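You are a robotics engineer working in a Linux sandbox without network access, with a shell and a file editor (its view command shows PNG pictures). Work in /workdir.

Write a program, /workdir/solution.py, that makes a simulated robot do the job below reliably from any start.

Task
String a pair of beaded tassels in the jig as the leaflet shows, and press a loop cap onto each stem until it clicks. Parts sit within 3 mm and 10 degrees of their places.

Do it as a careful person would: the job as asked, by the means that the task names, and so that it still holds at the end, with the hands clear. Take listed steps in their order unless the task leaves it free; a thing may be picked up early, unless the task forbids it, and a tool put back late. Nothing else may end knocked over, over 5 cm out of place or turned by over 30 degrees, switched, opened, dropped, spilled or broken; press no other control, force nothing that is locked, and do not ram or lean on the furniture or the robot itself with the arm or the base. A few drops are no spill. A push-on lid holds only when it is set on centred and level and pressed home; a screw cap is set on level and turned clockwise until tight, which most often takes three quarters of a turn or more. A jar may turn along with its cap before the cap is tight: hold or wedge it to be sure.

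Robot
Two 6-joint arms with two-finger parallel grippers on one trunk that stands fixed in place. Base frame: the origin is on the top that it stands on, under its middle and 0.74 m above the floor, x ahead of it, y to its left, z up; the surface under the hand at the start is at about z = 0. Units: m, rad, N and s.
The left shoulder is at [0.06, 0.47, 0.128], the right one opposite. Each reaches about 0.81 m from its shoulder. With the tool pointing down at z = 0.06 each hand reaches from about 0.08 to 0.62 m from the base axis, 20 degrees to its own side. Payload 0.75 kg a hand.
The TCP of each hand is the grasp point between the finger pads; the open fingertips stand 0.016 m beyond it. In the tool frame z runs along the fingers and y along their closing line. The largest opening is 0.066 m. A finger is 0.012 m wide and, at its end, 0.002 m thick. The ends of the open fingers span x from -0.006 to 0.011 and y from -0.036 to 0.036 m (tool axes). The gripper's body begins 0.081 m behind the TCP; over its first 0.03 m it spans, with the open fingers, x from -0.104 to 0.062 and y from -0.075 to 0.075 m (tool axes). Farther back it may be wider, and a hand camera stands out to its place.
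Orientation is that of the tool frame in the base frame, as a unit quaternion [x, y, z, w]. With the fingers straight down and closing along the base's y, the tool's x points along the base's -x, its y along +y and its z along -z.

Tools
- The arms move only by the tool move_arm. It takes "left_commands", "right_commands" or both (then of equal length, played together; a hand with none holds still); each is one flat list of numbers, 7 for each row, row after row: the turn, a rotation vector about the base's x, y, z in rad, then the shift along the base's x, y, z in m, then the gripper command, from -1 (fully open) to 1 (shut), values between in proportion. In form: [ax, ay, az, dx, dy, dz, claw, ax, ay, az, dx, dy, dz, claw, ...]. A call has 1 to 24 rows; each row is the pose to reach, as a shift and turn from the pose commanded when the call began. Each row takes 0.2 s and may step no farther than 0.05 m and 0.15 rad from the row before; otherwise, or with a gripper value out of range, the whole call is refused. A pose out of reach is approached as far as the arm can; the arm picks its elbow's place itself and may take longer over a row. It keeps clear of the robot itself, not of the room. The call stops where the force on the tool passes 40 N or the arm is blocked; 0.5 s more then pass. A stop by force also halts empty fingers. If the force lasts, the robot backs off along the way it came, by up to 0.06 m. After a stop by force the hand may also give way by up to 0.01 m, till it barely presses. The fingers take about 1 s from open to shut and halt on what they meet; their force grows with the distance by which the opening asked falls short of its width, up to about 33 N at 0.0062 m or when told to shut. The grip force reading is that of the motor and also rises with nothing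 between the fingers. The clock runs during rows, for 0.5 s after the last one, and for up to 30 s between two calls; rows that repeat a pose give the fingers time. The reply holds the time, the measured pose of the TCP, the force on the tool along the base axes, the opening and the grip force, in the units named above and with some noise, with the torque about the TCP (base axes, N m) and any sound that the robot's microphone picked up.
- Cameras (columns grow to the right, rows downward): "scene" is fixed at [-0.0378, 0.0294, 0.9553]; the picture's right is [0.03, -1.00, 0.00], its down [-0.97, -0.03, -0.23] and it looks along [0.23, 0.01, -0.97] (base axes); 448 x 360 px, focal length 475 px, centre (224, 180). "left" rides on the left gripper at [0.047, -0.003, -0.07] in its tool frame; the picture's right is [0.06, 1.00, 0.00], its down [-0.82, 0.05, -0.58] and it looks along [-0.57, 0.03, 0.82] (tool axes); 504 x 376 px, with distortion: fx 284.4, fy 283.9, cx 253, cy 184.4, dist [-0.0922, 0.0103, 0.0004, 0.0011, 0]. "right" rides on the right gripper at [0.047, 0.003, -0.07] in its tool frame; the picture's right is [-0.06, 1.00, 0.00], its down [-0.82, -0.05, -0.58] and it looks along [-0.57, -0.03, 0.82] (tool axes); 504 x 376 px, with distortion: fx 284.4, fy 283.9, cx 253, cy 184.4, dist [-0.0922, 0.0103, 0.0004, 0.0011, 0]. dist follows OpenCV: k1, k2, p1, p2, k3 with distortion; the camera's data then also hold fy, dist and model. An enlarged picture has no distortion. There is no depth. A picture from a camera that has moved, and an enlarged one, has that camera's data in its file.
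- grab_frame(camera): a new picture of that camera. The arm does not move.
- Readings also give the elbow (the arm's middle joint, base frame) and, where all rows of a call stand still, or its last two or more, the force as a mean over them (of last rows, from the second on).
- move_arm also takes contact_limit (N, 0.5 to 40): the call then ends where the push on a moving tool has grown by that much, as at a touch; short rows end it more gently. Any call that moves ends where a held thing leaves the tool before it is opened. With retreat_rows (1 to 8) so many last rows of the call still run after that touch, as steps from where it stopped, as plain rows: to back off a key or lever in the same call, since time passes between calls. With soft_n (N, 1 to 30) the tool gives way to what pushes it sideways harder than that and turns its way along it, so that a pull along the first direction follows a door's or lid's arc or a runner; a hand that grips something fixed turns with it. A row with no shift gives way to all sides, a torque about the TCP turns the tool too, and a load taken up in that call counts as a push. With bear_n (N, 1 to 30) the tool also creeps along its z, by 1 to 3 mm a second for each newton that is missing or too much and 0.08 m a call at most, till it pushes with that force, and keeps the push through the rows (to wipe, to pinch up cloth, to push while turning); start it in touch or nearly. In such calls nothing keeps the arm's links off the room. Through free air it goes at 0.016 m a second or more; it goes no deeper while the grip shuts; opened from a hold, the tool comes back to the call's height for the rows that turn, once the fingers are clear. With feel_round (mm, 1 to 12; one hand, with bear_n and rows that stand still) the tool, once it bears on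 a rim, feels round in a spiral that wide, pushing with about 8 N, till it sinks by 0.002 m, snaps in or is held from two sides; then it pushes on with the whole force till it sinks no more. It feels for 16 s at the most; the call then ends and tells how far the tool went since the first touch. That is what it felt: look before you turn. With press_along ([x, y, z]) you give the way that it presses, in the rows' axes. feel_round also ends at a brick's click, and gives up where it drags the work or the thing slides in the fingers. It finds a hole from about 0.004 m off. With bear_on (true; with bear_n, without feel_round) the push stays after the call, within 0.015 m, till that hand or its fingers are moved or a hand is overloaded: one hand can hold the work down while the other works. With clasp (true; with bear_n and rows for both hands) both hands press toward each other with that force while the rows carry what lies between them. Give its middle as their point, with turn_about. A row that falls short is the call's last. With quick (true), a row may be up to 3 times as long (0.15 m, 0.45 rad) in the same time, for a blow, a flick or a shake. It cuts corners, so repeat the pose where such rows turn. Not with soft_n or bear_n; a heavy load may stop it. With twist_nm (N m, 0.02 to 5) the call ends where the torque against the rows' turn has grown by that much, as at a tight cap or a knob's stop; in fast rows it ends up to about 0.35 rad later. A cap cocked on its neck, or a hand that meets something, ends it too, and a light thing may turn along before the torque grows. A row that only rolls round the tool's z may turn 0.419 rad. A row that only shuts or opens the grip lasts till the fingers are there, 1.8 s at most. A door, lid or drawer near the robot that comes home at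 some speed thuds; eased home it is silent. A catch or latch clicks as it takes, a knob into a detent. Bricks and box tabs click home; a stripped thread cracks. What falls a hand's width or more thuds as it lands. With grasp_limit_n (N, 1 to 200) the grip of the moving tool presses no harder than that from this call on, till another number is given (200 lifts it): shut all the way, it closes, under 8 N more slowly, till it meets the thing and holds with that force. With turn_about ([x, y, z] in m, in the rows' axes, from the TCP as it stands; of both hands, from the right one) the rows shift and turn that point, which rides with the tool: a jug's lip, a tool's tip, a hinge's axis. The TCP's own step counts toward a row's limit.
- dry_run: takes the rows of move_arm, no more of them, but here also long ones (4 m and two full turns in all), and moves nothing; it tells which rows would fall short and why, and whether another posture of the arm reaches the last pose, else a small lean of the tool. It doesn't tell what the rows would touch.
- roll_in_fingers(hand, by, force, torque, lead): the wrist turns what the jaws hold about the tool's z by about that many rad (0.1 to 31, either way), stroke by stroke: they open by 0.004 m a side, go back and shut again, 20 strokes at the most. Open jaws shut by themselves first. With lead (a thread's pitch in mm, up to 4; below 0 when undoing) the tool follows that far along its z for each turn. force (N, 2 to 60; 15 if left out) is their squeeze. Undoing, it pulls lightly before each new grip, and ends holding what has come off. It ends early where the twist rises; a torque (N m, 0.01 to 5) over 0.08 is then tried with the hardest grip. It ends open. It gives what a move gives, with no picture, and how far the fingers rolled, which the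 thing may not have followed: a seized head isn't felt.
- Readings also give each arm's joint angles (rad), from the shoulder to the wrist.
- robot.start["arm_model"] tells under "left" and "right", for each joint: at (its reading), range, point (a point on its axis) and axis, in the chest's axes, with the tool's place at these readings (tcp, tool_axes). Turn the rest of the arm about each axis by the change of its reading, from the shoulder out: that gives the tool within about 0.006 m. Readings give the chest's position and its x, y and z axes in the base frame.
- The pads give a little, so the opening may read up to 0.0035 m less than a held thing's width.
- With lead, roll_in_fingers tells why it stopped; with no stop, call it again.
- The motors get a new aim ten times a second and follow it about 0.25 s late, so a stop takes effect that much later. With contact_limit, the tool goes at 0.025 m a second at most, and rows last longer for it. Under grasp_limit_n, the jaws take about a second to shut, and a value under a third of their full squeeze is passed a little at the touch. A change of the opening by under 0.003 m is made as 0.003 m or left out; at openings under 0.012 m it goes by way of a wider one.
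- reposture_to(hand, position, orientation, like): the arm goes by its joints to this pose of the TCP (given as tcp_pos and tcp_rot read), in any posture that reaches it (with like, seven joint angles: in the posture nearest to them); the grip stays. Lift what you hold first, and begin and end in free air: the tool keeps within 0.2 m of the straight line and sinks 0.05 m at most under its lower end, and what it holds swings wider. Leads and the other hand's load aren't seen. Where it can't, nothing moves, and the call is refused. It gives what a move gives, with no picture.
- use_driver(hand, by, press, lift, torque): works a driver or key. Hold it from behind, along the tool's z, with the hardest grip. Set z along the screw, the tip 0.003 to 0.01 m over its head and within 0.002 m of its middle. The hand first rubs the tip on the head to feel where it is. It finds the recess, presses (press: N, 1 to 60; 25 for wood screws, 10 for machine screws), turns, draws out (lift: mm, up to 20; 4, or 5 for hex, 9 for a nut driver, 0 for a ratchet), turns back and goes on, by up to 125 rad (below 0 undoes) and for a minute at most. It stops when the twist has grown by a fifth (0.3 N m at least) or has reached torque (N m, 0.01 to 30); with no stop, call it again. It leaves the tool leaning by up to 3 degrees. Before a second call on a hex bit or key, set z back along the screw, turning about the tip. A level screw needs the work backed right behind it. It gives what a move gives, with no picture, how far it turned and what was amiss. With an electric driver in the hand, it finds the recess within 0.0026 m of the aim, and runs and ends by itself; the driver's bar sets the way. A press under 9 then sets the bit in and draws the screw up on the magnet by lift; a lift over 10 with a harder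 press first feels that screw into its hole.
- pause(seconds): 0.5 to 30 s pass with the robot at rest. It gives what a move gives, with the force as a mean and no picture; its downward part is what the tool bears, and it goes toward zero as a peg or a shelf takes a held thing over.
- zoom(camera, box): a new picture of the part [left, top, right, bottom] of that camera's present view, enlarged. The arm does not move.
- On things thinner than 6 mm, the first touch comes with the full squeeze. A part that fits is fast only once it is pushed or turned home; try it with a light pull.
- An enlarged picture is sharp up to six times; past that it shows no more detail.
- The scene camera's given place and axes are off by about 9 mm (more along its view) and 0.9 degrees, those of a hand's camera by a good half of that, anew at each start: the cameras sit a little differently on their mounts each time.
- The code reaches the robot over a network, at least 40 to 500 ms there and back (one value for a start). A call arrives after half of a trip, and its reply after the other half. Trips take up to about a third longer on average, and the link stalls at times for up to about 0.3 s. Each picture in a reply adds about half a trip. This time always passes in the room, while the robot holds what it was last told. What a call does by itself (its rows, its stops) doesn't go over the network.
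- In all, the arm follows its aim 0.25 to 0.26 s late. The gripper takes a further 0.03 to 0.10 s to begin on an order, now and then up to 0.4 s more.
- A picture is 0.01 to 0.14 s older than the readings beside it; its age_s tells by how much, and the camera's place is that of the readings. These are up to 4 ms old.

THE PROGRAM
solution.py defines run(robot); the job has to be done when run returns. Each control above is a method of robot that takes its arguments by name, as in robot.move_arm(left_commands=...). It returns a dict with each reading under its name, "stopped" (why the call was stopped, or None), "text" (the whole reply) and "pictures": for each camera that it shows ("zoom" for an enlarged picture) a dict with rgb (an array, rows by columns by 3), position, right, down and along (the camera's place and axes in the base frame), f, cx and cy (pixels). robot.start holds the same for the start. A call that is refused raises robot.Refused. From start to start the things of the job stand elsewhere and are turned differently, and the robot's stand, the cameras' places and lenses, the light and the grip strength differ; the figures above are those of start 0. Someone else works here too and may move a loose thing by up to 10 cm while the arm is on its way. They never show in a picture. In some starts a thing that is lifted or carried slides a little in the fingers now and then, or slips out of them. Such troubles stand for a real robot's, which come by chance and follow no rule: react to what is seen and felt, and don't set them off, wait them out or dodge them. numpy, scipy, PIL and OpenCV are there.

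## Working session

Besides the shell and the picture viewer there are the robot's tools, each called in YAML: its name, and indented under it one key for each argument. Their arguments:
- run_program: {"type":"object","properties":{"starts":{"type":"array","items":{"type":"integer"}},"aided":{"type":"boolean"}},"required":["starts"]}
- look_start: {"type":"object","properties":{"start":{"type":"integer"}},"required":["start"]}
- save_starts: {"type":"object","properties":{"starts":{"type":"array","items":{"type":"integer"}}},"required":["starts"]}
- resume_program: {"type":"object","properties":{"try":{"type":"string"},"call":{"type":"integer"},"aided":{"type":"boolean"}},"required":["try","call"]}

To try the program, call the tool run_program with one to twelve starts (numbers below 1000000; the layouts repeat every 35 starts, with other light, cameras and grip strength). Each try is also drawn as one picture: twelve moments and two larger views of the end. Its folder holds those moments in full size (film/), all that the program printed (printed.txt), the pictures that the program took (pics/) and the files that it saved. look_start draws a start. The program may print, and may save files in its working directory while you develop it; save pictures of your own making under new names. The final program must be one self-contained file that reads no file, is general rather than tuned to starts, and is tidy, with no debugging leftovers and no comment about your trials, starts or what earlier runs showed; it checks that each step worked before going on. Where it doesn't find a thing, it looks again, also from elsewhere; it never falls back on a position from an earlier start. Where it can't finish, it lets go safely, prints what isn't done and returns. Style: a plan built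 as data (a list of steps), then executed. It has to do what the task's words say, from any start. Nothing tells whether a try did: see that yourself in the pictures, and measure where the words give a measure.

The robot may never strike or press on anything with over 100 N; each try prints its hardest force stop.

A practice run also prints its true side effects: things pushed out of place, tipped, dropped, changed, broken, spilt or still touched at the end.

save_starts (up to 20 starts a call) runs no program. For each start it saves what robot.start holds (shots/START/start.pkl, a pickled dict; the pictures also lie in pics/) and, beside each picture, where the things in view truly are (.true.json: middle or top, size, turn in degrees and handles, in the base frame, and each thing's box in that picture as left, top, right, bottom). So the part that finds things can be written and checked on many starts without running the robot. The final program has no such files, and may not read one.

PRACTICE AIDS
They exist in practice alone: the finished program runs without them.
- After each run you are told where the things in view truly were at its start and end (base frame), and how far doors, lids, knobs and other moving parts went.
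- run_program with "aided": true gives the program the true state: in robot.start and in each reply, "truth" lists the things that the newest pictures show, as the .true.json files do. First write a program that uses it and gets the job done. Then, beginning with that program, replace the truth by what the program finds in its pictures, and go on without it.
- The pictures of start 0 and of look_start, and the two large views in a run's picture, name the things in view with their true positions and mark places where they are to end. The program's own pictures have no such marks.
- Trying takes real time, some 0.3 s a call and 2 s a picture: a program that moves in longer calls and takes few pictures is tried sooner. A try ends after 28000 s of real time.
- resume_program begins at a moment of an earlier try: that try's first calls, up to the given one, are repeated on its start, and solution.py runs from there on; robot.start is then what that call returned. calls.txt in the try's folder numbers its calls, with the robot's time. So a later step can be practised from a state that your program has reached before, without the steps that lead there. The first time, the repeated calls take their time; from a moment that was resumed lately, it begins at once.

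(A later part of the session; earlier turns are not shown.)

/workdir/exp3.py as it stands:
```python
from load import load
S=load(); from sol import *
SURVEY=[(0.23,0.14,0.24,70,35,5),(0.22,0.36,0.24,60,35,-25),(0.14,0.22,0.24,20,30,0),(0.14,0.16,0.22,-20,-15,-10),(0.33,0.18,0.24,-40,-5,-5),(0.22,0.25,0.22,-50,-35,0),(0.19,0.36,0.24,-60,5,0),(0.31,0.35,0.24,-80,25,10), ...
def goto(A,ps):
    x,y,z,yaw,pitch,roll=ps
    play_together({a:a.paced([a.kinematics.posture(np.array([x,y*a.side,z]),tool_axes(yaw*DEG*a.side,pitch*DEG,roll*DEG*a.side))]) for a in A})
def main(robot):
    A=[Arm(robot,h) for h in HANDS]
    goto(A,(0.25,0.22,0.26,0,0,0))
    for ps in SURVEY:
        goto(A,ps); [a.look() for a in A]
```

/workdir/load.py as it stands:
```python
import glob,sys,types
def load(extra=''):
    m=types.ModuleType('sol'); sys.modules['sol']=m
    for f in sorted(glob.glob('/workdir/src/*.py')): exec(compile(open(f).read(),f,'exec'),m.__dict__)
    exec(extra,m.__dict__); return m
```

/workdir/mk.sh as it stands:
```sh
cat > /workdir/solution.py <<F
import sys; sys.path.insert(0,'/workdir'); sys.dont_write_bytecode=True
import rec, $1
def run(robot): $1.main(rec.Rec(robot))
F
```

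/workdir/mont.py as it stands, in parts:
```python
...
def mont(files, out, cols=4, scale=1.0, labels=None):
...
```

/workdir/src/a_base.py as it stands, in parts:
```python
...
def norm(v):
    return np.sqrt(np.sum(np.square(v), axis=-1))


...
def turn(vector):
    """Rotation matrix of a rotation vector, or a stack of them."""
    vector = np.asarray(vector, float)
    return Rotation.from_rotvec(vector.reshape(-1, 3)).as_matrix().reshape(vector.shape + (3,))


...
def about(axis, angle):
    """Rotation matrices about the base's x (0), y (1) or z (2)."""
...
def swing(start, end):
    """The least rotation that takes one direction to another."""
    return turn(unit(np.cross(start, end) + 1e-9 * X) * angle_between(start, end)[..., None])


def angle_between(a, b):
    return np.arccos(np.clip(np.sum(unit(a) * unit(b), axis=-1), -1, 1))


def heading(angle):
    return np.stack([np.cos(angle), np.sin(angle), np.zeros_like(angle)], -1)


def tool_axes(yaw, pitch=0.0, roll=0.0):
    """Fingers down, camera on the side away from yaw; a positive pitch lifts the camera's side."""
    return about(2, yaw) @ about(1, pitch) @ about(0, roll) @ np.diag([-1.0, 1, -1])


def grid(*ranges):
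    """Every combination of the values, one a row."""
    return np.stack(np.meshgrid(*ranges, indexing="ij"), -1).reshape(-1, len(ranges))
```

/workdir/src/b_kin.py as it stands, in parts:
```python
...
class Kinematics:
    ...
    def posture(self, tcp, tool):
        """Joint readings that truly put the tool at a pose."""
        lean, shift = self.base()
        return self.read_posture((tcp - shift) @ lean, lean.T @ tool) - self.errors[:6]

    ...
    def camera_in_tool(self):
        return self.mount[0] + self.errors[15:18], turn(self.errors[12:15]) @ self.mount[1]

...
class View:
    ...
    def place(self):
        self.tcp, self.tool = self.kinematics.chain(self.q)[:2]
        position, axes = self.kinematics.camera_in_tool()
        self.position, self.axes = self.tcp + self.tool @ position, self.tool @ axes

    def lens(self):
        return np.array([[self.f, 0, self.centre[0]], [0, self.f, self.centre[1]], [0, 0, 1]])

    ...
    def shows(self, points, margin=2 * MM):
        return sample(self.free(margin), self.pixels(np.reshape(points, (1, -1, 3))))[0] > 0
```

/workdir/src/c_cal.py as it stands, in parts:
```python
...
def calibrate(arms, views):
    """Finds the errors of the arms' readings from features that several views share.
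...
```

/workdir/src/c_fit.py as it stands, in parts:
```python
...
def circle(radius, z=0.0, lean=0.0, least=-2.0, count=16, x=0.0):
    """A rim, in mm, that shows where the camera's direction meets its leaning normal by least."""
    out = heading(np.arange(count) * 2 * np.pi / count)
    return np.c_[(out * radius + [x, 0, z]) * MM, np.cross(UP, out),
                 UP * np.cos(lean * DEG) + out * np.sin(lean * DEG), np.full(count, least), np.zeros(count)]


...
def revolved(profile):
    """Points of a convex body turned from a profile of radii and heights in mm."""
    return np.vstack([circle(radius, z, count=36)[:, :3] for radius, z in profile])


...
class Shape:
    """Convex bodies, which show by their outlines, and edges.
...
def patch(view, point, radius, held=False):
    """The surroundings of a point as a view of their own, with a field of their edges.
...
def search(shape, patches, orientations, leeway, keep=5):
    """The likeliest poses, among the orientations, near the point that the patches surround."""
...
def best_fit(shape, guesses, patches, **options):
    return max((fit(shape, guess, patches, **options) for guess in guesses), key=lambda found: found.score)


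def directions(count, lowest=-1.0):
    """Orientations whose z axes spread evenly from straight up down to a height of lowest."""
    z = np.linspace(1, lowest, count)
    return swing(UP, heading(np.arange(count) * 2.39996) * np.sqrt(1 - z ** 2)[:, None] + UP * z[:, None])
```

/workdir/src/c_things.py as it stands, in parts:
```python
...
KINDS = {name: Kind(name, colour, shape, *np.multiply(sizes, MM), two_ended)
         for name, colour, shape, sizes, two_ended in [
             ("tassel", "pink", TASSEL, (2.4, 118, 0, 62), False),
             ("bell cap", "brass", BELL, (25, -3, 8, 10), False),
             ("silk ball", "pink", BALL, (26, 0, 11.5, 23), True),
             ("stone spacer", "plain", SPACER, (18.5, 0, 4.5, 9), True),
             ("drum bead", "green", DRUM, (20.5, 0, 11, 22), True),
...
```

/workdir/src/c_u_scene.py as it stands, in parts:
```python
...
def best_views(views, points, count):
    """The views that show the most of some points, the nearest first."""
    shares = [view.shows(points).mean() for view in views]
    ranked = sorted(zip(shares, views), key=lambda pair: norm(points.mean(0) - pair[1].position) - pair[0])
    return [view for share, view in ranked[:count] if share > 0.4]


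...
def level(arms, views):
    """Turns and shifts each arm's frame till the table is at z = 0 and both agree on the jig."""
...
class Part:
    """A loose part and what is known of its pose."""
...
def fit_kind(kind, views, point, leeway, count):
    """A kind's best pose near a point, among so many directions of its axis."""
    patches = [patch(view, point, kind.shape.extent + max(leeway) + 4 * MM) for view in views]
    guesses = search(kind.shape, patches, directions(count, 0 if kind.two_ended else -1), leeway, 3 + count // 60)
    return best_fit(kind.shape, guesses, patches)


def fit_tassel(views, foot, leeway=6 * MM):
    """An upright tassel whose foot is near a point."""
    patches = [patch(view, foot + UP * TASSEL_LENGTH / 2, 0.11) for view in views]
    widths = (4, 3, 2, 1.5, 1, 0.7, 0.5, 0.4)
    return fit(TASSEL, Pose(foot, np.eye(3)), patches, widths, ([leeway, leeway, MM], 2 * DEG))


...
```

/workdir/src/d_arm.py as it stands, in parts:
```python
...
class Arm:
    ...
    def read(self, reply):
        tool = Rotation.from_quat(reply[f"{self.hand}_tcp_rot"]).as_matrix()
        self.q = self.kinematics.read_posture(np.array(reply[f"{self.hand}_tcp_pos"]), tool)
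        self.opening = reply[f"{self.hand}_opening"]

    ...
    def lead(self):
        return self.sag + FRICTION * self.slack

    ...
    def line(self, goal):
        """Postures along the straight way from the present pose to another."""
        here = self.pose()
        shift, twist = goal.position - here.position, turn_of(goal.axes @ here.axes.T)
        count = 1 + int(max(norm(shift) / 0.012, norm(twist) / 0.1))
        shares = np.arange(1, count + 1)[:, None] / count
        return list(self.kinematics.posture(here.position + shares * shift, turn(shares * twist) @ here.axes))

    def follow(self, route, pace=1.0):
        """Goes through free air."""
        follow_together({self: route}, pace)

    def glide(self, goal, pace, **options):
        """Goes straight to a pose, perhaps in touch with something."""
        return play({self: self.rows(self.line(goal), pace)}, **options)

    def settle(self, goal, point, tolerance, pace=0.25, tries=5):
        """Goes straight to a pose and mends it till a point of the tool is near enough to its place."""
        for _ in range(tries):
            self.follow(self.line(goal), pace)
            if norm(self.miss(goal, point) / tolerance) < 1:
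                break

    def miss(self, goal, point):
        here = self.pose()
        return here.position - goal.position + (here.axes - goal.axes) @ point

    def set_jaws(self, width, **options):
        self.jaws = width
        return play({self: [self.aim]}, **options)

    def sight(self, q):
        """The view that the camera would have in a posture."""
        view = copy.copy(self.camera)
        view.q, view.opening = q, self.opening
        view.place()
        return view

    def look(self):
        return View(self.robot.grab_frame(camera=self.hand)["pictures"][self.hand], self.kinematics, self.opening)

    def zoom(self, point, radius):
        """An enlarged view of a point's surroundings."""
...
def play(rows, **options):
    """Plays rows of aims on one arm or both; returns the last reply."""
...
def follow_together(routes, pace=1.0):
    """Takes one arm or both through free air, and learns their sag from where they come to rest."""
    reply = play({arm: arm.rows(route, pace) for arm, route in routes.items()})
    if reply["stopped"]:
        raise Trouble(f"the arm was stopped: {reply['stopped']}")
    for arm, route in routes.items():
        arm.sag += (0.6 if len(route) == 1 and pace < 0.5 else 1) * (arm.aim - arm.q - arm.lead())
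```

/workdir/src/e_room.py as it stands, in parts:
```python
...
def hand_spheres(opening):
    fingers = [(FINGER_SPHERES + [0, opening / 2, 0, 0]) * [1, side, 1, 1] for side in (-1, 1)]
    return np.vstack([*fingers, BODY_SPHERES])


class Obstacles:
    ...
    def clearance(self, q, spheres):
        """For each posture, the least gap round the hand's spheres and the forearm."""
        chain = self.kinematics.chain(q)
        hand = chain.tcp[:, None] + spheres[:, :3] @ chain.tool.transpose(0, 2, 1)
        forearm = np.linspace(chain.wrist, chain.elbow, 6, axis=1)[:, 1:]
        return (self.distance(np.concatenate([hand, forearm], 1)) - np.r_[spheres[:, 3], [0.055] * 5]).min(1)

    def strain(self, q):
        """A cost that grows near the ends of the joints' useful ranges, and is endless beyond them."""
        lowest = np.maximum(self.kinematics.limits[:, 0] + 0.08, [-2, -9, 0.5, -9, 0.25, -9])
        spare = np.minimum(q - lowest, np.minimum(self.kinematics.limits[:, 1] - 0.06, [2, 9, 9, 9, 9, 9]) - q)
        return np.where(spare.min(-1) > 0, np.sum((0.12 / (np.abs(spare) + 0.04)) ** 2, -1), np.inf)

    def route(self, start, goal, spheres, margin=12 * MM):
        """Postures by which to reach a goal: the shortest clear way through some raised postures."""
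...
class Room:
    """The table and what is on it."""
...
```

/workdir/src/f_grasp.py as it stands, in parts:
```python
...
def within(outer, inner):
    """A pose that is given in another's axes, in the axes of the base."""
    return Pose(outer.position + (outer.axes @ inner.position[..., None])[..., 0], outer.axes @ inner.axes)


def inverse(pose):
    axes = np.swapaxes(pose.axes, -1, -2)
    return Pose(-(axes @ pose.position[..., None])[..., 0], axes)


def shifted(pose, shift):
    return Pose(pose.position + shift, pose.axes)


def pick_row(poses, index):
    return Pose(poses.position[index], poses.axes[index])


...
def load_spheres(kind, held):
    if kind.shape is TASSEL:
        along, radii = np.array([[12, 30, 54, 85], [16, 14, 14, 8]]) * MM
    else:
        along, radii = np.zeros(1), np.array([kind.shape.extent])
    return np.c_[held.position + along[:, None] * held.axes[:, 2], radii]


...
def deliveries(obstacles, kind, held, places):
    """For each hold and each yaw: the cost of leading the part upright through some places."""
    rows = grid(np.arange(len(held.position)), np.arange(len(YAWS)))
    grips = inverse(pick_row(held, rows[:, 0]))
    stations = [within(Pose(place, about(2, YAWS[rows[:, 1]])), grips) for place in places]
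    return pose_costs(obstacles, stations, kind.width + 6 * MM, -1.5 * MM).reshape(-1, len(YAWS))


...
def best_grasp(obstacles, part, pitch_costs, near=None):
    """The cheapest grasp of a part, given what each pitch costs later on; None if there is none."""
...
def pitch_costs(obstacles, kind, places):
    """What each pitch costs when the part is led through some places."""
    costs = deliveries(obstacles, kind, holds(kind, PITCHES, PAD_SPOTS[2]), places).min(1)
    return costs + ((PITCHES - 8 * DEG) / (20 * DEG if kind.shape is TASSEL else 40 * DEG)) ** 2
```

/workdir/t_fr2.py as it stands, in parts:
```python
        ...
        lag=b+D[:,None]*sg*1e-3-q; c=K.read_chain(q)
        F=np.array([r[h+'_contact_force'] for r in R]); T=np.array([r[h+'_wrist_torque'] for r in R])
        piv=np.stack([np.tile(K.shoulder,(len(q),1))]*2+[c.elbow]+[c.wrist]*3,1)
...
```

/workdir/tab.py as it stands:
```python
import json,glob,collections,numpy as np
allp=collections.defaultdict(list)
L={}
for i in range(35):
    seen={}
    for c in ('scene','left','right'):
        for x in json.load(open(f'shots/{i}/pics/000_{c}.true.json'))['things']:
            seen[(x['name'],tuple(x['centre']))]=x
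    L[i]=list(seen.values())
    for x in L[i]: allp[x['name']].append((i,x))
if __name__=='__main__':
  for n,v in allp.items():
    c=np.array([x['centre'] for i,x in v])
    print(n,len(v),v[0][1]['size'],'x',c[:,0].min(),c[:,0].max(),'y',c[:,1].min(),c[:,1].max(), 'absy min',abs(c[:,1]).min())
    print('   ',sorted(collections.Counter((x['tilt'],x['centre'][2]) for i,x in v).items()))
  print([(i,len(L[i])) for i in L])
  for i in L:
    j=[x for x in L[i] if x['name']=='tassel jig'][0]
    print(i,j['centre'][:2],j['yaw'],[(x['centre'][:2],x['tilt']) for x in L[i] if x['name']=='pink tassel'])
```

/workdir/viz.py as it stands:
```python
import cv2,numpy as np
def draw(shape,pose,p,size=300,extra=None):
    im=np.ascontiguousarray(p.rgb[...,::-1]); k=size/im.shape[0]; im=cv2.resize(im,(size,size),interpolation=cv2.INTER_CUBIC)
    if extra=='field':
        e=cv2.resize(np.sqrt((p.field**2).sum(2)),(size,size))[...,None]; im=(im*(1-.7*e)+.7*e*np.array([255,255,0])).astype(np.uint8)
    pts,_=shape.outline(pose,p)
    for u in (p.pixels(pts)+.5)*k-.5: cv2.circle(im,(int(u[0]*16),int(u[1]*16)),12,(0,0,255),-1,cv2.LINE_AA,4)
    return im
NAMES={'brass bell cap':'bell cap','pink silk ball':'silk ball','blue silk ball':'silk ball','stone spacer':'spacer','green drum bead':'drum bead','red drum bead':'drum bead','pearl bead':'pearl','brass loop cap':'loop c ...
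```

```bash
cd /workdir; cat > src/g_skills.py <<'E'


# ---------------------------------------------------------------- handling parts

GRIP_FORCE = 15
SOCKET_DEPTH = 32 * MM
SOCKET = Shape([], [circle(radius, 1.5, 0, 0, 48) for radius in (14.4, 17.2)])
Load = namedtuple("Load", "part held")


class Stem:
    """A socket of the jig and what is strung in it."""

    def __init__(self, arm, socket):
        self.arm, self.socket, self.strung = arm, socket, []
        self.tip = socket + UP * (TASSEL_LENGTH - SOCKET_DEPTH)

    def bare(self):
        """The length of stem above the last part."""
        return TASSEL_LENGTH - sum(kind.rise for kind in self.strung)

    def columns(self):
        x, y, z = self.tip
        return [(x, y, 13 * MM, z - self.bare()), (x, y, 3 * MM, z)] if self.strung else []


def rod(length):
    """The end of a stem, with its origin at the tip."""
    return Shape([revolved([(1.2, -length / MM), (1.2, -0.8), (0.6, 0)])], spacing=0.5 * MM)


def travel(room, arm, goal):
    spheres = hand_spheres(arm.opening if arm.load else max(arm.jaws, arm.opening))
    if arm.load:
        spheres = np.vstack([spheres, load_spheres(arm.load.part.kind, arm.load.held)])
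    arm.follow(room.obstacles(arm).route(arm.q, arm.kinematics.posture(*goal), spheres))


def middle_of(kind, pose):
    return pose.position + pose.axes[:, 2] * (TASSEL_LENGTH / 2 if kind.shape is TASSEL else 0)


def examine(arm, part):
    """Measures a part anew from where the arm is."""
    kind, pose = part.kind, part.pose
    if kind.shape is TASSEL:
        view = arm.look()
        found = fit_tassel([view], pose.position, 3 * MM)
    else:
        view = arm.zoom(pose.position, kind.shape.extent + 6 * MM)
        patches = [patch(view, pose.position, kind.shape.extent + 8 * MM)]
        guesses = search(kind.shape, patches, pose.axes @ directions(12, 0.95), [4 * MM, 4 * MM, 0], 2)
        found = best_fit(kind.shape, guesses, patches, leeway=([4 * MM, 4 * MM, 1 * MM], 10 * DEG))
    DEV('examine', kind, found, view, pose)  # dev
    part.pose = Pose(*found[:2])


def examine_load(arm):
    """Measures how the part lies in the fingers."""
    part, held = arm.load
    kind = part.kind
    centre = held.position + held.axes[:, 2] * (30 * MM if kind.shape is TASSEL else 0)
    radius = 35 * MM if kind.shape is TASSEL else kind.shape.extent + 5 * MM
    view = arm.zoom(within(arm.pose(), Pose(centre, np.eye(3))).position, radius).in_tool()
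    patches = [patch(view, centre, radius + 3 * MM, held=True)]
    if kind.shape is TASSEL:
        found = fit(TASSEL, held, patches, (4, 3, 2, 1.5, 1, 0.7, 0.5, 0.4), ([6 * MM, 4 * MM, 1 * MM], 3 * DEG))
    else:
        guesses = search(kind.shape, patches, about(1, np.arange(-24, 25, 8) * DEG) @ held.axes, [3 * MM, 1 * MM, 0], 2)
        found = best_fit(kind.shape, guesses, patches, leeway=([2 * MM, 0.5 * MM, 1.5 * MM], 6 * DEG))
    DEV('held', kind, found, view, held)  # dev
    arm.load = Load(part, Pose(*found[:2]))


def pick(room, arm, part, costs):
    obstacles = room.obstacles(arm, [part])
    grasp = best_grasp(obstacles, part, costs)
    arm.jaws = grasp.jaws
    travel(room, arm, shifted(grasp.tool, grasp.way))
    examine(arm, part)
    grasp = best_grasp(obstacles, part, costs, arm.pose().axes)
    arm.jaws, spot = grasp.jaws, PAD_SPOTS[1]
    arm.settle(shifted(grasp.tool, grasp.way * 0.6), spot, [2 * MM, 2 * MM, 5 * MM], tries=2)
    arm.settle(grasp.tool, spot, [1.5 * MM, 1.5 * MM, 1 * MM], 0.15, 3)
    DEV('grasp', arm, grasp)  # dev
    arm.set_jaws(0, grasp_limit_n=GRIP_FORCE)
    held = within(inverse(arm.pose()), Pose(part.pose.position, grasp.tool.axes @ grasp.held.axes))
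    DEV('shut', arm, held)  # dev
    room.parts.remove(part)
    arm.load = Load(part, held)
    arm.follow(arm.line(shifted(arm.pose(), UP * APPROACH)), 0.4)


def upright(arm, place):
    """The tool's pose, nearest to the present one, that has the held part upright at a place."""
    held, tool = arm.load.held, arm.pose().axes
    tool = swing(tool @ held.axes[:, 2], UP) @ tool
    return Pose(place - tool @ held.position, tool)


def lookout(obstacles, arm, hover, target, size):
    """A pose near the hover from which the camera sees the target past the fingers and their load."""
    kind, held = arm.load.part.kind, arm.load.held
    offsets = grid(np.arange(-60, 61, 10), np.arange(-60, 61, 10), [5, 20]) * MM
    postures = arm.kinematics.posture(hover.position + offsets, np.broadcast_to(hover.axes, (len(offsets), 3, 3)))
    view, hidden = arm.sight(arm.kinematics.posture(*hover)), within(hover, held).position
    sights = target - offsets - view.position
    apart = angle_between(sights, hidden - view.position) - size / norm(sights)
    seen = apart > (13 * MM if kind.shape is TASSEL else kind.shape.extent) / norm(hidden - view.position)
    around = (target - offsets)[:, None] + size * np.array([X, -X, Y, -Y])
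    seen &= view.shows(around).reshape(-1, 4).all(1)
    costs = obstacles.strain(postures) + (norm(offsets) / 0.04) ** 2 + 100 * ~seen
    costs += ((angle_between(sights, -UP) - 25 * DEG) / (10 * DEG)) ** 2
    spheres = np.vstack([hand_spheres(arm.opening), load_spheres(kind, held)])
    return shifted(hover, offsets[np.argmin(costs + 100 * (obstacles.clearance(postures, spheres) < 3 * MM))])


def stations(stem, kind):
    """Where a part's origin is above its target, and where it is let go at the lowest."""
    if kind.shape is TASSEL:
        return [stem.socket + UP * 8 * MM, stem.socket - UP * SOCKET_DEPTH]
    return [stem.tip + UP * (kind.foot + 5 * MM), stem.tip + UP * (kind.foot - min(stem.bare() - 6 * MM, 45 * MM))]


def bring(room, arm, stem):
    """Carries the load to just above its target, and measures both on the way."""
    kind, held = arm.load.part.kind, arm.load.held
    places = stations(stem, kind)
    costs = deliveries(room.obstacles(arm, [stem]), kind, pick_row(held, None), places)[0]
    tools = within(Pose(places[0], about(2, YAWS)), inverse(held))
    costs += 0.15 * np.sum(np.square(arm.kinematics.posture(*tools) - arm.q), 1)
    target, size = (stem.socket, 19 * MM) if kind.shape is TASSEL else (stem.tip, 6 * MM)
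    travel(room, arm, lookout(room.obstacles(arm), arm, pick_row(tools, costs.argmin()), target, size))
    examine_load(arm)
    view = arm.zoom(target, size + 8 * MM)
    shape = SOCKET if kind.shape is TASSEL else rod(min(stem.bare() - 2 * MM, 25 * MM))
    patches = [patch(view, target, shape.extent + 10 * MM)]
    found = best_fit(shape, search(shape, patches, [np.eye(3)], [6 * MM, 6 * MM, 0], 1), patches,
                     widths=(0.6, 0.4, 0.3, 0.25), leeway=([3 * MM, 3 * MM, 0.2 * MM], 1.5 * DEG))
    DEV('target', shape, found, view, Pose(target, np.eye(3)))  # dev
    if kind.shape is TASSEL:
        stem.socket = found.position
    stem.tip = np.r_[found.position[:2], stem.tip[2]]


def thread(room, arm, stem):
    kind, held = arm.load.part.kind, arm.load.held
    above, below = stations(stem, kind)
    entry = held.position - held.axes[:, 2] * kind.foot
    hover = upright(arm, above)
    arm.follow(arm.line(shifted(hover, UP * 5 * MM)), 0.4)
    arm.settle(hover, entry, [0.8 * MM, 0.8 * MM, 2.5 * MM], 0.15)
    DEV('hover', arm, hover, entry)  # dev
    for depth in (12 * MM, above[2] - below[2]):
        goal = shifted(hover, -UP * depth)
        arm.glide(goal, 0.1)
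        DEV('down', arm, goal, entry)  # dev
    DEV('in', arm, stem)  # dev
    arm.set_jaws(max(kind.width + 10 * MM, 16 * MM))
    arm.load = None
    stem.strung.append(kind)
    here = arm.pose()
    arm.follow(arm.line(shifted(here, UP * (stem.tip[2] + 28 * MM - here.position[2]))), 0.6)
    DEV('done', arm, stem)  # dev
E
python3 - <<'E'
s=open('/workdir/src/b_kin.py').read()
s=s.replace('''    def lens(self):''','''    def in_tool(self):
        """The same view with the tool's axes as its frame."""
        view = copy.copy(self)
        view.tcp, view.tool = np.zeros(3), np.eye(3)
        view.position, view.axes = self.kinematics.camera_in_tool()
        return view

    def lens(self):''')
open('/workdir/src/b_kin.py','w').write(s)
E
cat > devlog.py <<'E'
"""development only: prints and pictures"""
import sys,numpy as np,cv2,time
import sol; from sol import *
from viz import draw
np.set_printoptions(precision=1,suppress=True,linewidth=200)
ST={'n':0,'robot':None,'off':np.zeros(3),'t0':time.time()}
def out(*a):
    r=ST['robot']; print(f'[{r.n} {r.clock:.0f}s]',*a,file=ST.setdefault('f',open('dev.txt','w')) if 'f' not in ST else ST['f'],flush=True)
def save(tag,im):
    ST['n']+=1; cv2.putText(im,f"{ST['n']} {tag}",(3,14),0,.45,(0,255,255),1,cv2.LINE_AA); cv2.imwrite(f"d{ST['n']:03d}_{tag.split()[0]}.jpg",im)
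def near_truth(p,r=.03):
    T=ST['robot'].last.get('truth',[]); return [(t['name'],(np.array(t['centre'])+ST['off']-p)*1e3,t['tilt']) for t in T if norm((np.array(t['centre'])+ST['off']-p)[:2])<r]
def DEV(tag,*a):
    r=ST['robot']
    if tag in('examine','held','target','check'):
        k,f,view,g=a; sh=k.shape if hasattr(k,'shape') else k; nm=getattr(k,'name','')
        c=f.position+(f.axes[:,2]*(.08 if tag=='examine' else .03) if sh is TASSEL else 0); rad=(.1 if tag=='examine' else .04) if sh is TASSEL else sh.extent+5*MM
        save(f'{tag} {nm} {f.score:.2f}',draw(sh,f,patch(view,c,rad),260))
        out(tag,nm,f'#{ST["n"]} score {f.score:.2f} at',f.position*1e3,'moved',(f.position-g.position)*1e3,f'turned {angle_between(f.axes[:,2],g.axes[:,2])/DEG:.0f} tilt {angle_between(f.axes[:,2],UP)/DEG:.0f}','doubt',f.doubt[:3]*1e3,near_truth(f.position,.008) if tag=='examine' else '')
    elif tag=='grasp':
        arm,g=a; out(tag,'miss',arm.miss(g.tool,PAD_SPOTS[1])*1e3,f'cost {g.cost:.1f} jaws {g.jaws*1e3:.0f} tilt {angle_between(g.tool.axes[:,2],-UP)/DEG:.0f} pitch {np.arctan2(g.held.axes[0,2],-g.held.axes[2,2])/DEG:.0f} spot',g.held.position*1e3)
    elif tag=='shut':
        arm,h=a; out(tag,f'opening {arm.opening*1e3:.1f} force',r.last[arm.hand+'_finger_force'],h.position*1e3)
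    elif tag in('hover','down'):
        arm,g,e=a; out(tag,'miss',arm.miss(g,e)*1e3,'F',r.last[arm.hand+'_contact_force'],f'op {arm.opening*1e3:.1f}',r.last['stopped'] or '',[l for l in r.last['text'].split('\n') if 'sound' in l or 'hear' in l])
    elif tag in('in','done'):
        arm,stem=a; v=arm.zoom(stem.tip-UP*(.02 if tag=='in' else .04),.03); save(tag,cv2.resize(v.rgb[:,64:440,::-1],(260,260),interpolation=cv2.INTER_AREA))
        if tag=='done': out(tag,f'#{ST["n"]}',near_truth(stem.socket*[1,1,0]))
    else: out(tag,*a)
sol.DEV=DEV
E
cat > exp5.py <<'E'
from load import load
S=load(); from sol import *
import devlog; from devlog import out,ST
from exp3 import SURVEY
NM={'pink tassel':'tassel','brass bell cap':'bell cap','pink silk ball':'silk ball','blue silk ball':'spare bead','stone spacer':'stone spacer','green drum bead':'drum bead','red drum bead':'spare bead','pearl bead':'pearl','brass loop cap':'loop cap'}
E
python3 - <<'E'
s=open('/workdir/exp3.py').read(); SV=[l for l in s.split('\n') if l.startswith('SURVEY')][0]
t=open('/workdir/exp5.py').read().replace('from exp3 import SURVEY',SV)
t+='''
def pose_of(a,ps):
    x,y,z,yaw,pitch,roll=ps
    return Pose(np.array([x,y*a.side,z]),tool_axes(yaw*DEG*a.side,pitch*DEG,roll*DEG*a.side))
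def goto(A,ps): follow_together({a:[a.kinematics.posture(*pose_of(a,ps))] for a in A})
PARK=(0.2,0.36,0.27,-30,10,0)
def main(robot):
    ST['robot']=robot
    A=[Arm(robot,h) for h in HANDS]; views=[]; T={}
    goto(A,(0.25,0.22,0.26,0,0,0))
    for ps in SURVEY:
        goto(A,ps)
        for a in A:
            views.append(a.look())
            for t in robot.last['truth']: T[t['name'],tuple(t['centre'])]=t
    K=[a.kinematics for a in A]; P,ag=calibrate(K,views); m=level(K,views); room=Room(A,views,P@turn(m[:3]).T+m[3:])
    T=list(T.values()); ST['off']=off=(room.jig.position-[t for t in T if 'jig' in t['name']][0]['centre'])*[1,1,0]; out('off',off*1e3,ag)
    for t in T:
        if t['name'] not in NM: continue
        k=KINDS[NM[t['name']]]; p=np.array(t['centre'])+off; ax=np.eye(3)
        if k.name=='tassel': p[2]=.008; room.fixtures.append((p[0],p[1],.019,.016))
        elif 5<t['tilt']<175 or k.name=='loop cap':
            f=fit_kind(k,best_views(views,p+12*MM*heading(np.arange(6)),5),p,[5*MM,5*MM,5*MM if k.name=='loop cap' else 0],150); p,ax=f[:2]; out(k.name,t['tilt'],np.arccos(ax[2,2])/DEG,f.score)
        room.parts.append(Part(k,Pose(p,ax)))
    so=[room.jig.position+s*SOCKET_OFFSET*room.jig.axes[:,0] for s in (1,-1)]
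    so=min([so,so[::-1]],key=lambda o:max(norm(s-a.kinematics.shoulder) for s,a in zip(o,A)))
    room.stems=[Stem(a,s) for a,s in zip(A,so)]
    goto(A,PARK)
    stem=room.stems[0]; a=stem.arm
    for name in ['tassel','bell cap','silk ball','stone spacer','drum bead','stone spacer','pearl']:
        k=KINDS[name]; part=[p for p in room.parts if p.kind is k and p.pose.position[1]*a.side>0][0]; out('-----',name)
        pick(room,a,part,pitch_costs(room.obstacles(a,[stem,part]),k,stations(stem,k)))
        bring(room,a,stem); thread(room,a,stem)
'''
open('/workdir/exp5.py','w').write(t)
E
sh mk.sh exp5; python3 -c "import exp5"; python3 -c "
from tab import L
for i in (19,10,2): print(i,[(t['name'].split()[-1],t['tilt']) for t in L[i] if t['centre'][1]>0.05])"
```

```text
19 [('tassel', 0), ('cap', 0), ('ball', 0), ('spacer', 0), ('bead', 0), ('spacer', 0), ('bead', 0), ('cap', 0)]
10 [('tassel', 0), ('cap', 0), ('ball', 0), ('spacer', 0), ('spacer', 0), ('bead', 0), ('cap', 0)]
2 [('tassel', 0), ('cap', 0), ('ball', 0), ('spacer', 0), ('bead', 90), ('spacer', 0), ('bead', 0), ('cap', 90)]
```

run_program:
  starts: [19]
  aided: true

```text
start 19: the program ran to its end; ended at 262 s after 171 calls; force stops 0; side effects: none; picture: runs/013_start19/film.png
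truly, at the start (base frame, m): tassel jig middle [0.272, 0.024, 0.021], turned 65.0 degrees; pink tassel middle [0.309, 0.311, 0.09], turned 90.0 degrees; brass bell cap middle [0.253, 0.311, 0.016], turned 90.0 degrees; pink silk ball middle [0.311, 0.185, 0.02], turned 11.0 degrees; stone spacer middle [0.197, 0.255, 0.013], turned 90.0 degrees; green drum bead middle [0.197, 0.311, 0.019], turned 90.0 degrees; stone spacer middle [0.161, 0.197, 0.005], turned 70.0 degrees; pearl bead middle [0.253, 0.255, 0.015], turned 90.0 degrees; pink tassel middle [0.309, -0.231, 0.09], turned 90.0 degrees; brass bell cap middle [0.253, -0.231, 0.016], turned 90.0 degrees; pink silk ball middle [0.197, -0.175, 0.02], turned 90.0 degrees; stone spacer middle [0.197, -0.119, 0.013], turned 90.0 degrees; green drum bead middle [0.309, -0.175, 0.019], turned 90.0 degrees; stone spacer middle [0.342, -0.129, 0.009], turned 56.0 degrees; pearl bead middle [0.197, -0.231, 0.015], turned 90.0 degrees; brass loop cap middle [0.197, 0.199, 0.02], turned 90.0 degrees
truly, at the end (base frame, m): tassel jig middle [0.272, 0.024, 0.021], turned 65.0 degrees; pink tassel middle [0.294, 0.069, 0.096], turned 79.0 degrees; brass bell cap middle [0.204, 0.051, 0.008], turned 167.0 degrees; pink silk ball middle [0.294, 0.069, 0.088], turned 4.0 degrees; stone spacer middle [0.27, 0.009, 0.051], turned -138.0 degrees; green drum bead middle [0.293, 0.069, 0.11], turned 67.0 degrees; stone spacer middle [0.294, 0.069, 0.126], turned 84.0 degrees; pearl bead middle [0.293, 0.069, 0.137], turned 126.0 degrees; pink tassel middle [0.309, -0.231, 0.09], turned 90.0 degrees; brass bell cap middle [0.253, -0.231, 0.016], turned 90.0 degrees; pink silk ball middle [0.197, -0.175, 0.02], turned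 90.0 degrees; stone spacer middle [0.197, -0.119, 0.013], turned 90.0 degrees; green drum bead middle [0.309, -0.175, 0.019], turned 90.0 degrees; stone spacer middle [0.342, -0.129, 0.009], turned 56.0 degrees; pearl bead middle [0.197, -0.231, 0.015], turned 90.0 degrees; brass loop cap middle [0.195, 0.201, 0.02], turned 90.0 degrees
```

```bash
cd /workdir; cat > show.sh <<'E'
# show.sh RUNPREFIX [first last] : montage of the dev pictures
cd /workdir; d=$(ls -d runs/$1* | tail -1); python3 - $d ${2:-0} ${3:-999} <<'P'
import sys,glob; from mont import mont
F=[f for f in sorted(glob.glob(sys.argv[1]+'/d[0-9]*.jpg')) if int(sys.argv[2])<=int(f.split('/')[-1][1:4])<=int(sys.argv[3])]
mont(F,'tmp/m.png',min(7,len(F)))
P
E
d=$(ls -d runs/* | tail -1); echo $d; cut -c1-260 $d/dev.txt; sh show.sh $(basename $d)
```

```text
runs/013_start19
[37 38s] off [ 6.6 -2.6  0. ] [np.int64(1782), np.int64(1266)]
[37 38s] stone spacer 41 49.50221239914699 0.2984961624338541
[37 38s] loop cap 0 173.79889146524866 0.5676340800140867
[38 61s] ----- tassel
[40 65s] examine tassel #1 score 0.56 at [315.5 308.4   8.1] moved [-0.1 -0.   0.1] turned 0 tilt 0 doubt [0.5 0.5 0.9] [('pink tassel', array([ 0.1,  0. , 81.9]), 0)]
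[42 70s] grasp miss [-0.8  0.4  0.8] cost 0.2 jaws 14 tilt 5 pitch 5 spot [ -6.3   0.  125.6]
[43 71s] shut opening 1.4 force 18.2 [ -6.8  -0.6 125.3]
[46 75s] held tassel #2 score 0.41 at [ -7.8  -0.3 126.2] moved [-1.   0.3  0.9] turned 0 tilt 175 doubt [0.4 0.4 0.7] 
[47 75s] target  #3 score 0.65 at [299.8  67.3  39.8] moved [-0.3  0.7 -0. ] turned 0 tilt 0 doubt [0.3 0.3 0.2] 
[50 80s] hover miss [-0.  -0.7 -0.9] F [-0.7, -0.1, 2.8] op 1.2  []
[51 82s] down miss [-0.1  0.5  0.9] F [8.8, -11.4, 3.2] op 1.2  []
[52 84s] down miss [ 0.8 -1.4  5.2] F [3.7, -5.6, 13.9] op 1.4  []
[56 87s] done #5 [('pink tassel', array([-0.2,  0.2, 96. ]), 0)]
[56 87s] ----- bell cap
[58 93s] examine bell cap #6 score 0.60 at [260.5 309.3  17.2] moved [0.9 0.8 1.2] turned 3 tilt 3 doubt [0.3 0.3 0.4] [('brass bell cap', array([-0.9, -0.8, -1.2]), 0)]
[60 97s] grasp miss [-0.1 -0.8  0.8] cost 1.9 jaws 36 tilt 2 pitch 5 spot [4.3 0.  9.5]
[61 99s] shut opening 23.8 force 12.1 [4.6 0.7 9.2]
[64 103s] held bell cap #7 score 0.57 at [ 5.6 -0.2  8.8] moved [ 1.  -0.9 -0.3] turned 1 tilt 174 doubt [0.3 0.3 0.3] 
[65 103s] target  #8 score 0.59 at [300.7  67.2 171.9] moved [ 0.8 -0.1 -0. ] turned 0 tilt 0 doubt [0.3 0.4 0.2] 
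[69 109s] hover miss [0.4 0.1 2.1] F [-5.8, 8.6, 3.8] op 23.8  []
[70 111s] down miss [ 0.9 -0.9  3.9] F [1.4, -5.6, 12.3] op 24.0  []
[71 114s] down miss [-2.5 -1.1 -3.2] F [0.3, -3.2, 5.1] op 24.0  []
[75 118s] done #10 [('pink tassel', array([-0.2, -0.8, 96. ]), 0)]
[75 118s] ----- silk ball
[77 122s] examine silk ball #11 score 0.81 at [318.  184.9  19.8] moved [ 0.4  2.4 -0.2] turned 0 tilt 0 doubt [0.3 0.3 0.3] [('pink silk ball', array([-0.4, -0.4,  0.2]), 0)]
[79 127s] grasp miss [-0.1 -0.7  0.3] cost 0.6 jaws 37 tilt 0 pitch 0 spot [4. 0. 8.]
[80 129s] shut opening 24.7 force 16.0 [4.2 0.3 7.5]
[83 133s] held silk ball #12 score 0.67 at [ 5.  -0.   7.3] moved [ 0.9 -0.3 -0.2] turned 0 tilt 180 doubt [0.3 0.3 0.2] 
[84 133s] target  #13 score 0.55 at [301.3  69.1 171.9] moved [ 0.6  1.9 -0. ] turned 0 tilt 0 doubt [0.4 0.7 0.2] 
[87 138s] hover miss [-0.4  0.4 -0.2] F [-5.1, 9.2, -4.5] op 24.7  []
[88 139s] down miss [ 0.6 -0.2 -0.1] F [2.3, -3.3, 4.5] op 24.7  []
[89 142s] down miss [-0.3  0.5  0.6] F [0.3, -0.6, 4.2] op 24.7  []
[93 146s] done #15 [('pink tassel', array([-0.2, -0.8, 96. ]), 0), ('pink silk ball', array([ 0.8, -0.8, 88. ]), 0)]
[93 146s] ----- stone spacer
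[95 149s] examine stone spacer #16 score 0.74 at [204.1 254.2  13. ] moved [ 0.5  1.7 -0. ] turned 0 tilt 0 doubt [0.3 0.3 0.4] [('stone spacer', array([-1.5, -0.7,  0. ]), 0)]
[97 153s] grasp miss [-1.   0.8 -0.4] cost 2.6 jaws 30 tilt 0 pitch 0 spot [ 4.   0.  12.5]
[98 155s] shut opening 17.3 force 12.4 [ 3.2  1.3 10.7]
[101 159s] held stone spacer #17 score 0.69 at [ 3.4  0.  11.1] moved [ 0.3 -1.2  0.4] turned 1 tilt 179 doubt [0.3 0.3 0.3] 
[102 159s] target  #18 score 0.71 at [301.9  64.5 171.9] moved [ 0.6 -4.6  0. ] turned 1 tilt 1 doubt [0.3 0.4 0.2] 
[105 164s] hover miss [ 0.4 -0.6  0.8] F [6.9, -12.5, 9.4] op 17.3  []
[106 166s] down miss [-0.5  0.2  8.8] F [6.2, -11.2, 10.8] op 17.3  []
[107 169s] down miss [-0.2  1.7 -0.4] F [0.9, -2.1, 5.0] op 17.3  []
[111 173s] done #20 [('pink tassel', array([ 0.8, -0.8, 96. ]), 0), ('pink silk ball', array([ 0.8, -1.8, 88. ]), 0)]
[111 173s] ----- drum bead
[113 177s] examine drum bead #21 score 0.79 at [203.2 310.7  18.2] moved [-0.5  2.3 -0.8] turned 0 tilt 0 doubt [0.3 0.3 0.3] [('green drum bead', array([-1.5, -1.3,  0.8]), 0)]
[115 182s] grasp miss [-0.3 -0.6 -0.8] cost 0.9 jaws 32 tilt 5 pitch 5 spot [ 4.   0.  10.5]
[116 183s] shut opening 19.0 force 16.6 [3.6 0.4 8.3]
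[119 187s] held drum bead #22 score 0.60 at [ 4.3 -0.2  8.4] moved [ 0.7 -0.6  0.1] turned 1 tilt 176 doubt [0.3 0.3 0.3] 
[120 187s] target  #23 score 0.77 at [304.3  66.9 171.9] moved [2.3 2.3 0. ] turned 0 tilt 0 doubt [0.4 0.3 0.2] 
[126 196s] hover miss [ 0.1 -0.8 -0.9] F [7.8, -14.3, 3.3] op 18.7  []
[127 198s] down miss [ 0.5  0.2 -0.6] F [9.4, -18.0, 4.5] op 18.7  []
[128 201s] down miss [-0.4  1.   1.1] F [1.9, -2.5, 4.4] op 18.7  []
[132 204s] done #25 [('pink tassel', array([ 0.8, -0.8, 96. ]), 0), ('pink silk ball', array([ 0.8, -0.8, 88. ]), 0), ('green drum bead', array([ -0.2,  -0.8, 110. ]), 0)]
[132 204s] ----- stone spacer
[134 208s] examine stone spacer #26 score 0.66 at [166.2 196.1   5.4] moved [-1.5  1.7  0.4] turned 1 tilt 1 doubt [0.3 0.3 0.4] [('stone spacer', array([ 0.5, -1.7, -0.4]), 0)]
[137 214s] grasp miss [-0.1 -0.  -1. ] cost 2.3 jaws 30 tilt 1 pitch 0 spot [ 4.   0.  12.5]
[138 215s] shut opening 17.0 force 12.6 [ 4.4  0.3 10.1]
[141 219s] held stone spacer #27 score 0.62 at [ 4.   0.  10.8] moved [-0.4 -0.3  0.7] turned 1 tilt 179 doubt [0.3 0.3 0.3] 
[142 219s] target  #28 score 0.69 at [302.1  66.5 171.9] moved [-2.2 -0.4  0. ] turned 0 tilt 0 doubt [0.4 0.3 0.2] 
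[146 226s] hover miss [0.3 0.1 0.8] F [4.5, -7.2, 8.9] op 17.0  []
[147 228s] down miss [-1.2  1.  -1.1] F [2.3, -2.3, 5.1] op 17.0  []
[148 230s] down miss [-1.1  1.2 -0.9] F [1.0, -1.7, 6.1] op 17.0  []
[152 233s] done #30 [('pink tassel', array([ 0.8, -0.8, 96. ]), 0), ('pink silk ball', array([ 0.8, -0.8, 88. ]), 0), ('green drum bead', array([ -0.2,  -0.8, 110. ]), 0), ('stone spacer', array([  0.8,  -0.8, 126. ]), 0)]
[152 233s] ----- pearl
[154 238s] examine pearl #31 score 0.73 at [258.7 254.8  14.6] moved [-0.9  2.4 -0.4] turned 1 tilt 1 doubt [0.3 0.3 0.5] [('pearl bead', array([-1.1, -0.4,  0.4]), 0)]
[157 244s] grasp miss [ 0.1  0.5 -0.8] cost 1.8 jaws 28 tilt 1 pitch 0 spot [ 4.   0.  12.5]
[158 245s] shut opening 15.8 force 13.2 [ 3.4 -0.1 11.2]
[161 249s] held pearl #32 score 0.64 at [ 3.6 -0.1 12.3] moved [0.2 0.  1.1] turned 7 tilt 172 doubt [0.3 0.3 0.4] 
[162 249s] target  #33 score 0.50 at [300.7  70.1 171.9] moved [-1.4  3.6 -0. ] turned 1 tilt 1 doubt [0.3 0.7 0.2] 
[165 254s] hover miss [ 0.4 -0.2 -1.7] F [9.8, -15.5, 3.1] op 15.8  []
[166 256s] down miss [-1.  -0.3  0.3] F [11.4, -17.2, 4.7] op 15.8  []
[167 258s] down miss [-1.4  1.4  0.7] F [9.3, -14.2, 3.6] op 15.8  []
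[171 262s] done #35 [('pink tassel', array([ 0.8, -0.8, 96. ]), 0), ('pink silk ball', array([ 0.8, -0.8, 88. ]), 0), ('green drum bead', array([ -0.2,  -0.8, 110. ]), 0), ('stone spacer', array([  0.8,  -0.8, 126. ]), 0), ('pearl bead', array([ -0.2,  -0.8, 1
```

View /workdir/tmp/m.png

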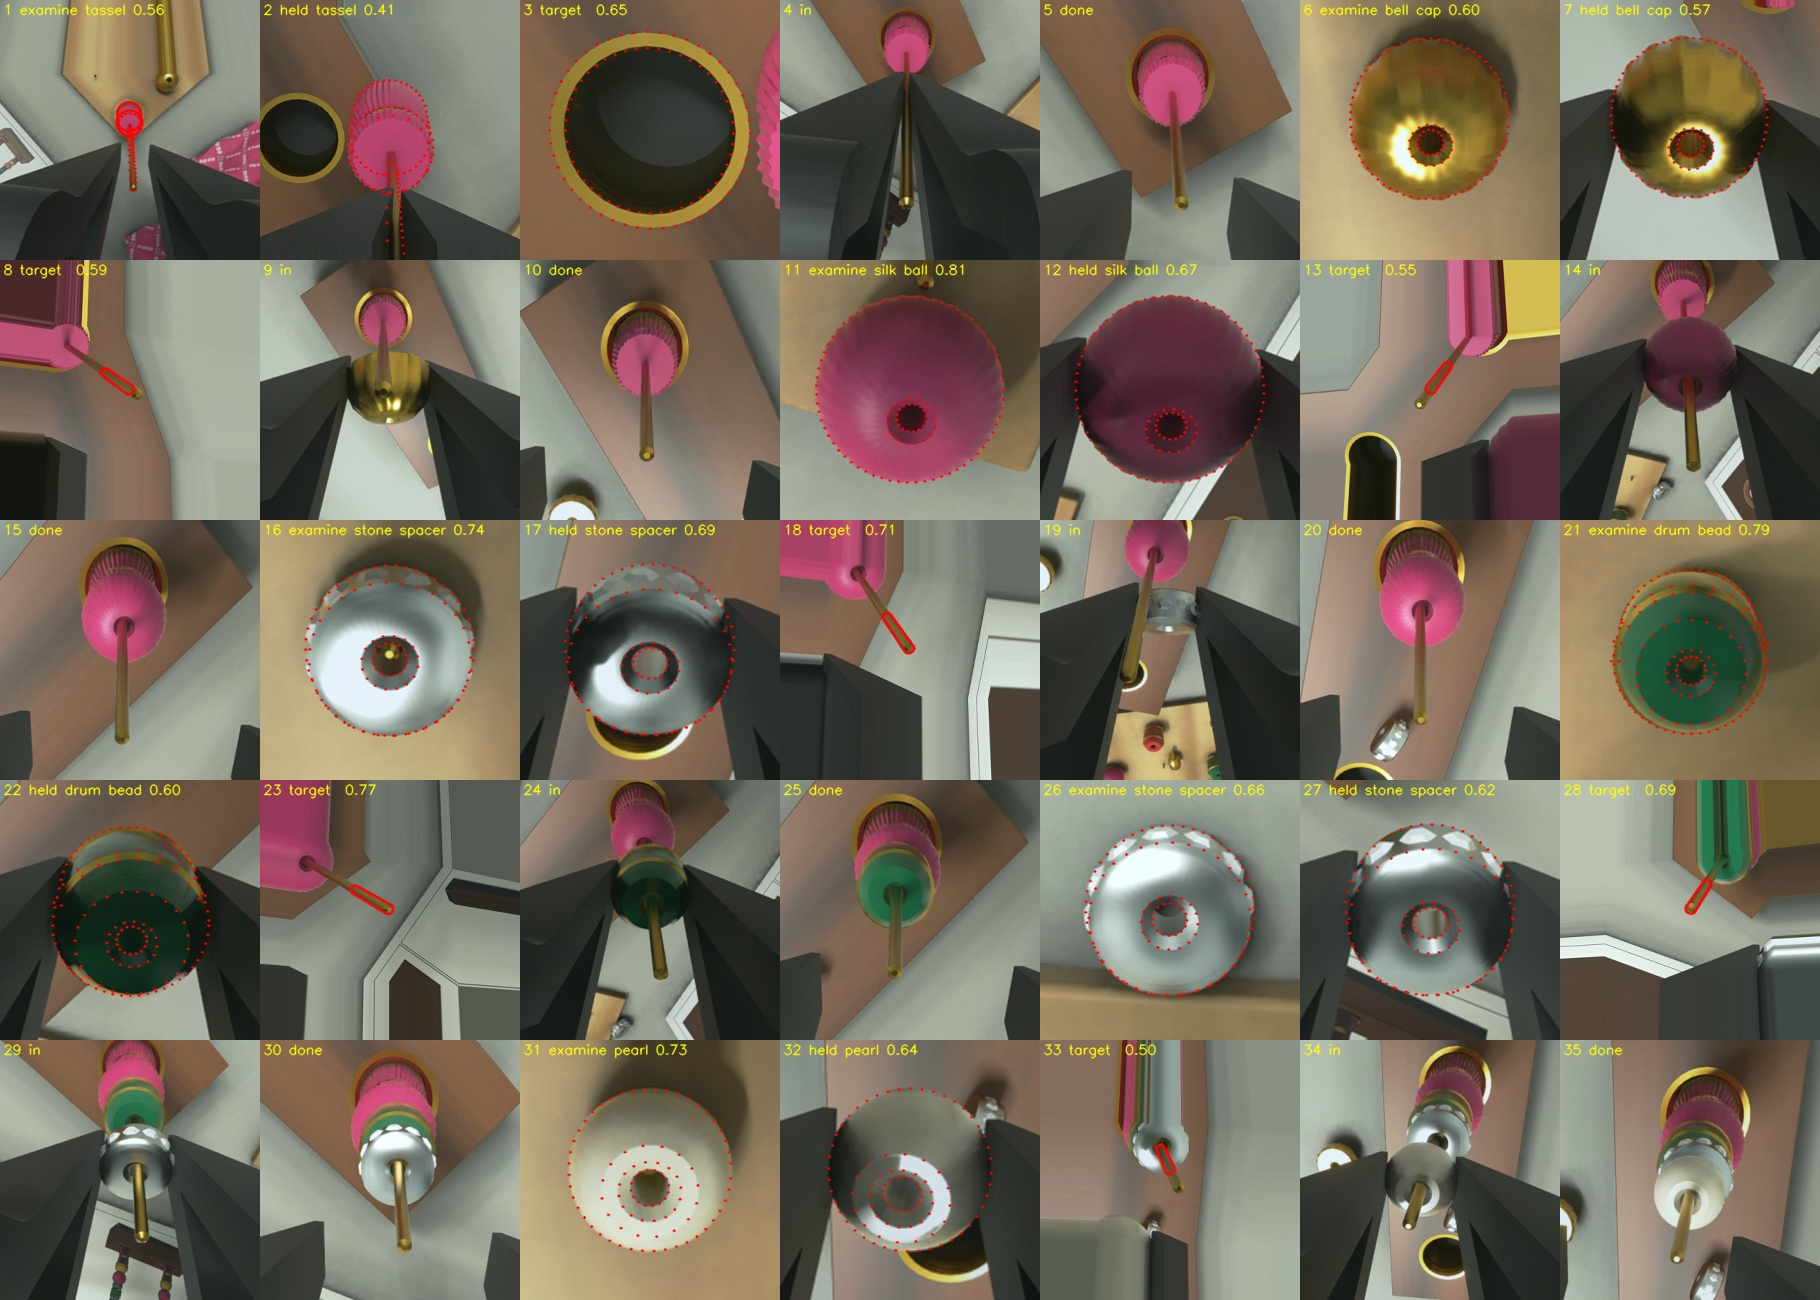

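```bash
cd /workdir; python3 - <<'E'
s=open('src/g_skills.py').read()
s=s.replace("SOCKET_DEPTH = 32","SOCKET_DEPTH = 26")
s=s.replace("return Shape([revolved([(1.2, -length / MM), (1.2, -0.8), (0.6, 0)])], spacing=0.5 * MM)",
"end = revolved(arc(1.2, 1.2, -90, 90, -1.2))\n    return Shape([np.vstack([end, end - UP * length]), end, end], spacing=0.4 * MM)")
s=s.replace("rod(min(stem.bare() - 2 * MM, 25 * MM))","rod(min(stem.bare() - 2 * MM, 12 * MM))")
s=s.replace("[6 * MM, 6 * MM, 0], 1)","[4 * MM, 4 * MM, 0], 1)")
open('src/g_skills.py','w').write(s)
s=open('src/c_things.py').read()
s=s.replace("(25, -3, 8, 10)","(25, -3, 8, 15)").replace("(26, 0, 11.5, 23), True),\n             (\"stone","(26, 0, 11.3, 22.6), True),\n             (\"stone")
open('src/c_things.py','w').write(s)
s=open('devlog.py').read()
s=s.replace("""return [(t['name'],(np.array(t['centre'])+ST['off']-p)*1e3,t['tilt'])""","""return [(t['name'].split()[-2][:5],*[int(round(v)) for v in (np.array(t['centre'])+ST['off']-p)*1e3],t['tilt'])""")
s=s.replace(""",'doubt',f.doubt[:3]*1e3,""",",")
open('devlog.py','w').write(s)
s=open('exp5.py').read()
s=s.replace("elif 5<t['tilt']<175 or k.name=='loop cap':","elif k.name=='loop cap' and t['tilt']==0: p[2]-=.005\n        elif 5<t['tilt']<175 or k.name=='loop cap':")
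s+='''    k=KINDS['loop cap']; part=[p for p in room.parts if p.kind is k and p.pose.position[1]*a.side>0][0]; out('-----cap')
    pick(room,a,part,pitch_costs(room.obstacles(a,[stem,part]),k,stations(stem,k)))
    bring(room,a,stem)
    held=a.load.held; above,below=stations(stem,k); entry=held.position-held.axes[:,2]*k.foot; hover=upright(a,above)
    a.follow(a.line(shifted(hover,UP*5*MM)),.4); a.settle(hover,entry,[.8*MM,.8*MM,2.5*MM],.15); S.DEV('hover',a,hover,entry)
    a.set_jaws(0,grasp_limit_n=200)
    for d in range(7,50,3):
        goal=shifted(hover,-UP*d*MM); q=a.kinematics.posture(*goal)
        a.slack=np.sign(q-a.kinematics.posture(*hover))*(np.abs(q-a.kinematics.posture(*hover))>.002)
        r=play({a:[q+a.lead()]*3}); S.DEV('down',a,goal,entry); out('   d',d,'lag',(q-a.q)*1e3,[k for k in r if not k.startswith(('left','right','chest'))])
        if d%9==1: S.DEV('in',a,stem); out(devlog.near_truth(stem.socket*[1,1,0]))
        if r['stopped'] or 'click' in r['text']: out(r['text']); break
    a.follow(a.line(a.pose()),.3); S.DEV('in',a,stem)
    a.set_jaws(.024); a.follow(a.line(shifted(a.pose(),UP*.03))); S.DEV('done',a,stem)
'''
open('exp5.py','w').write(s)
E
python3 -c "import exp5"
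```

```text
(no output)
```

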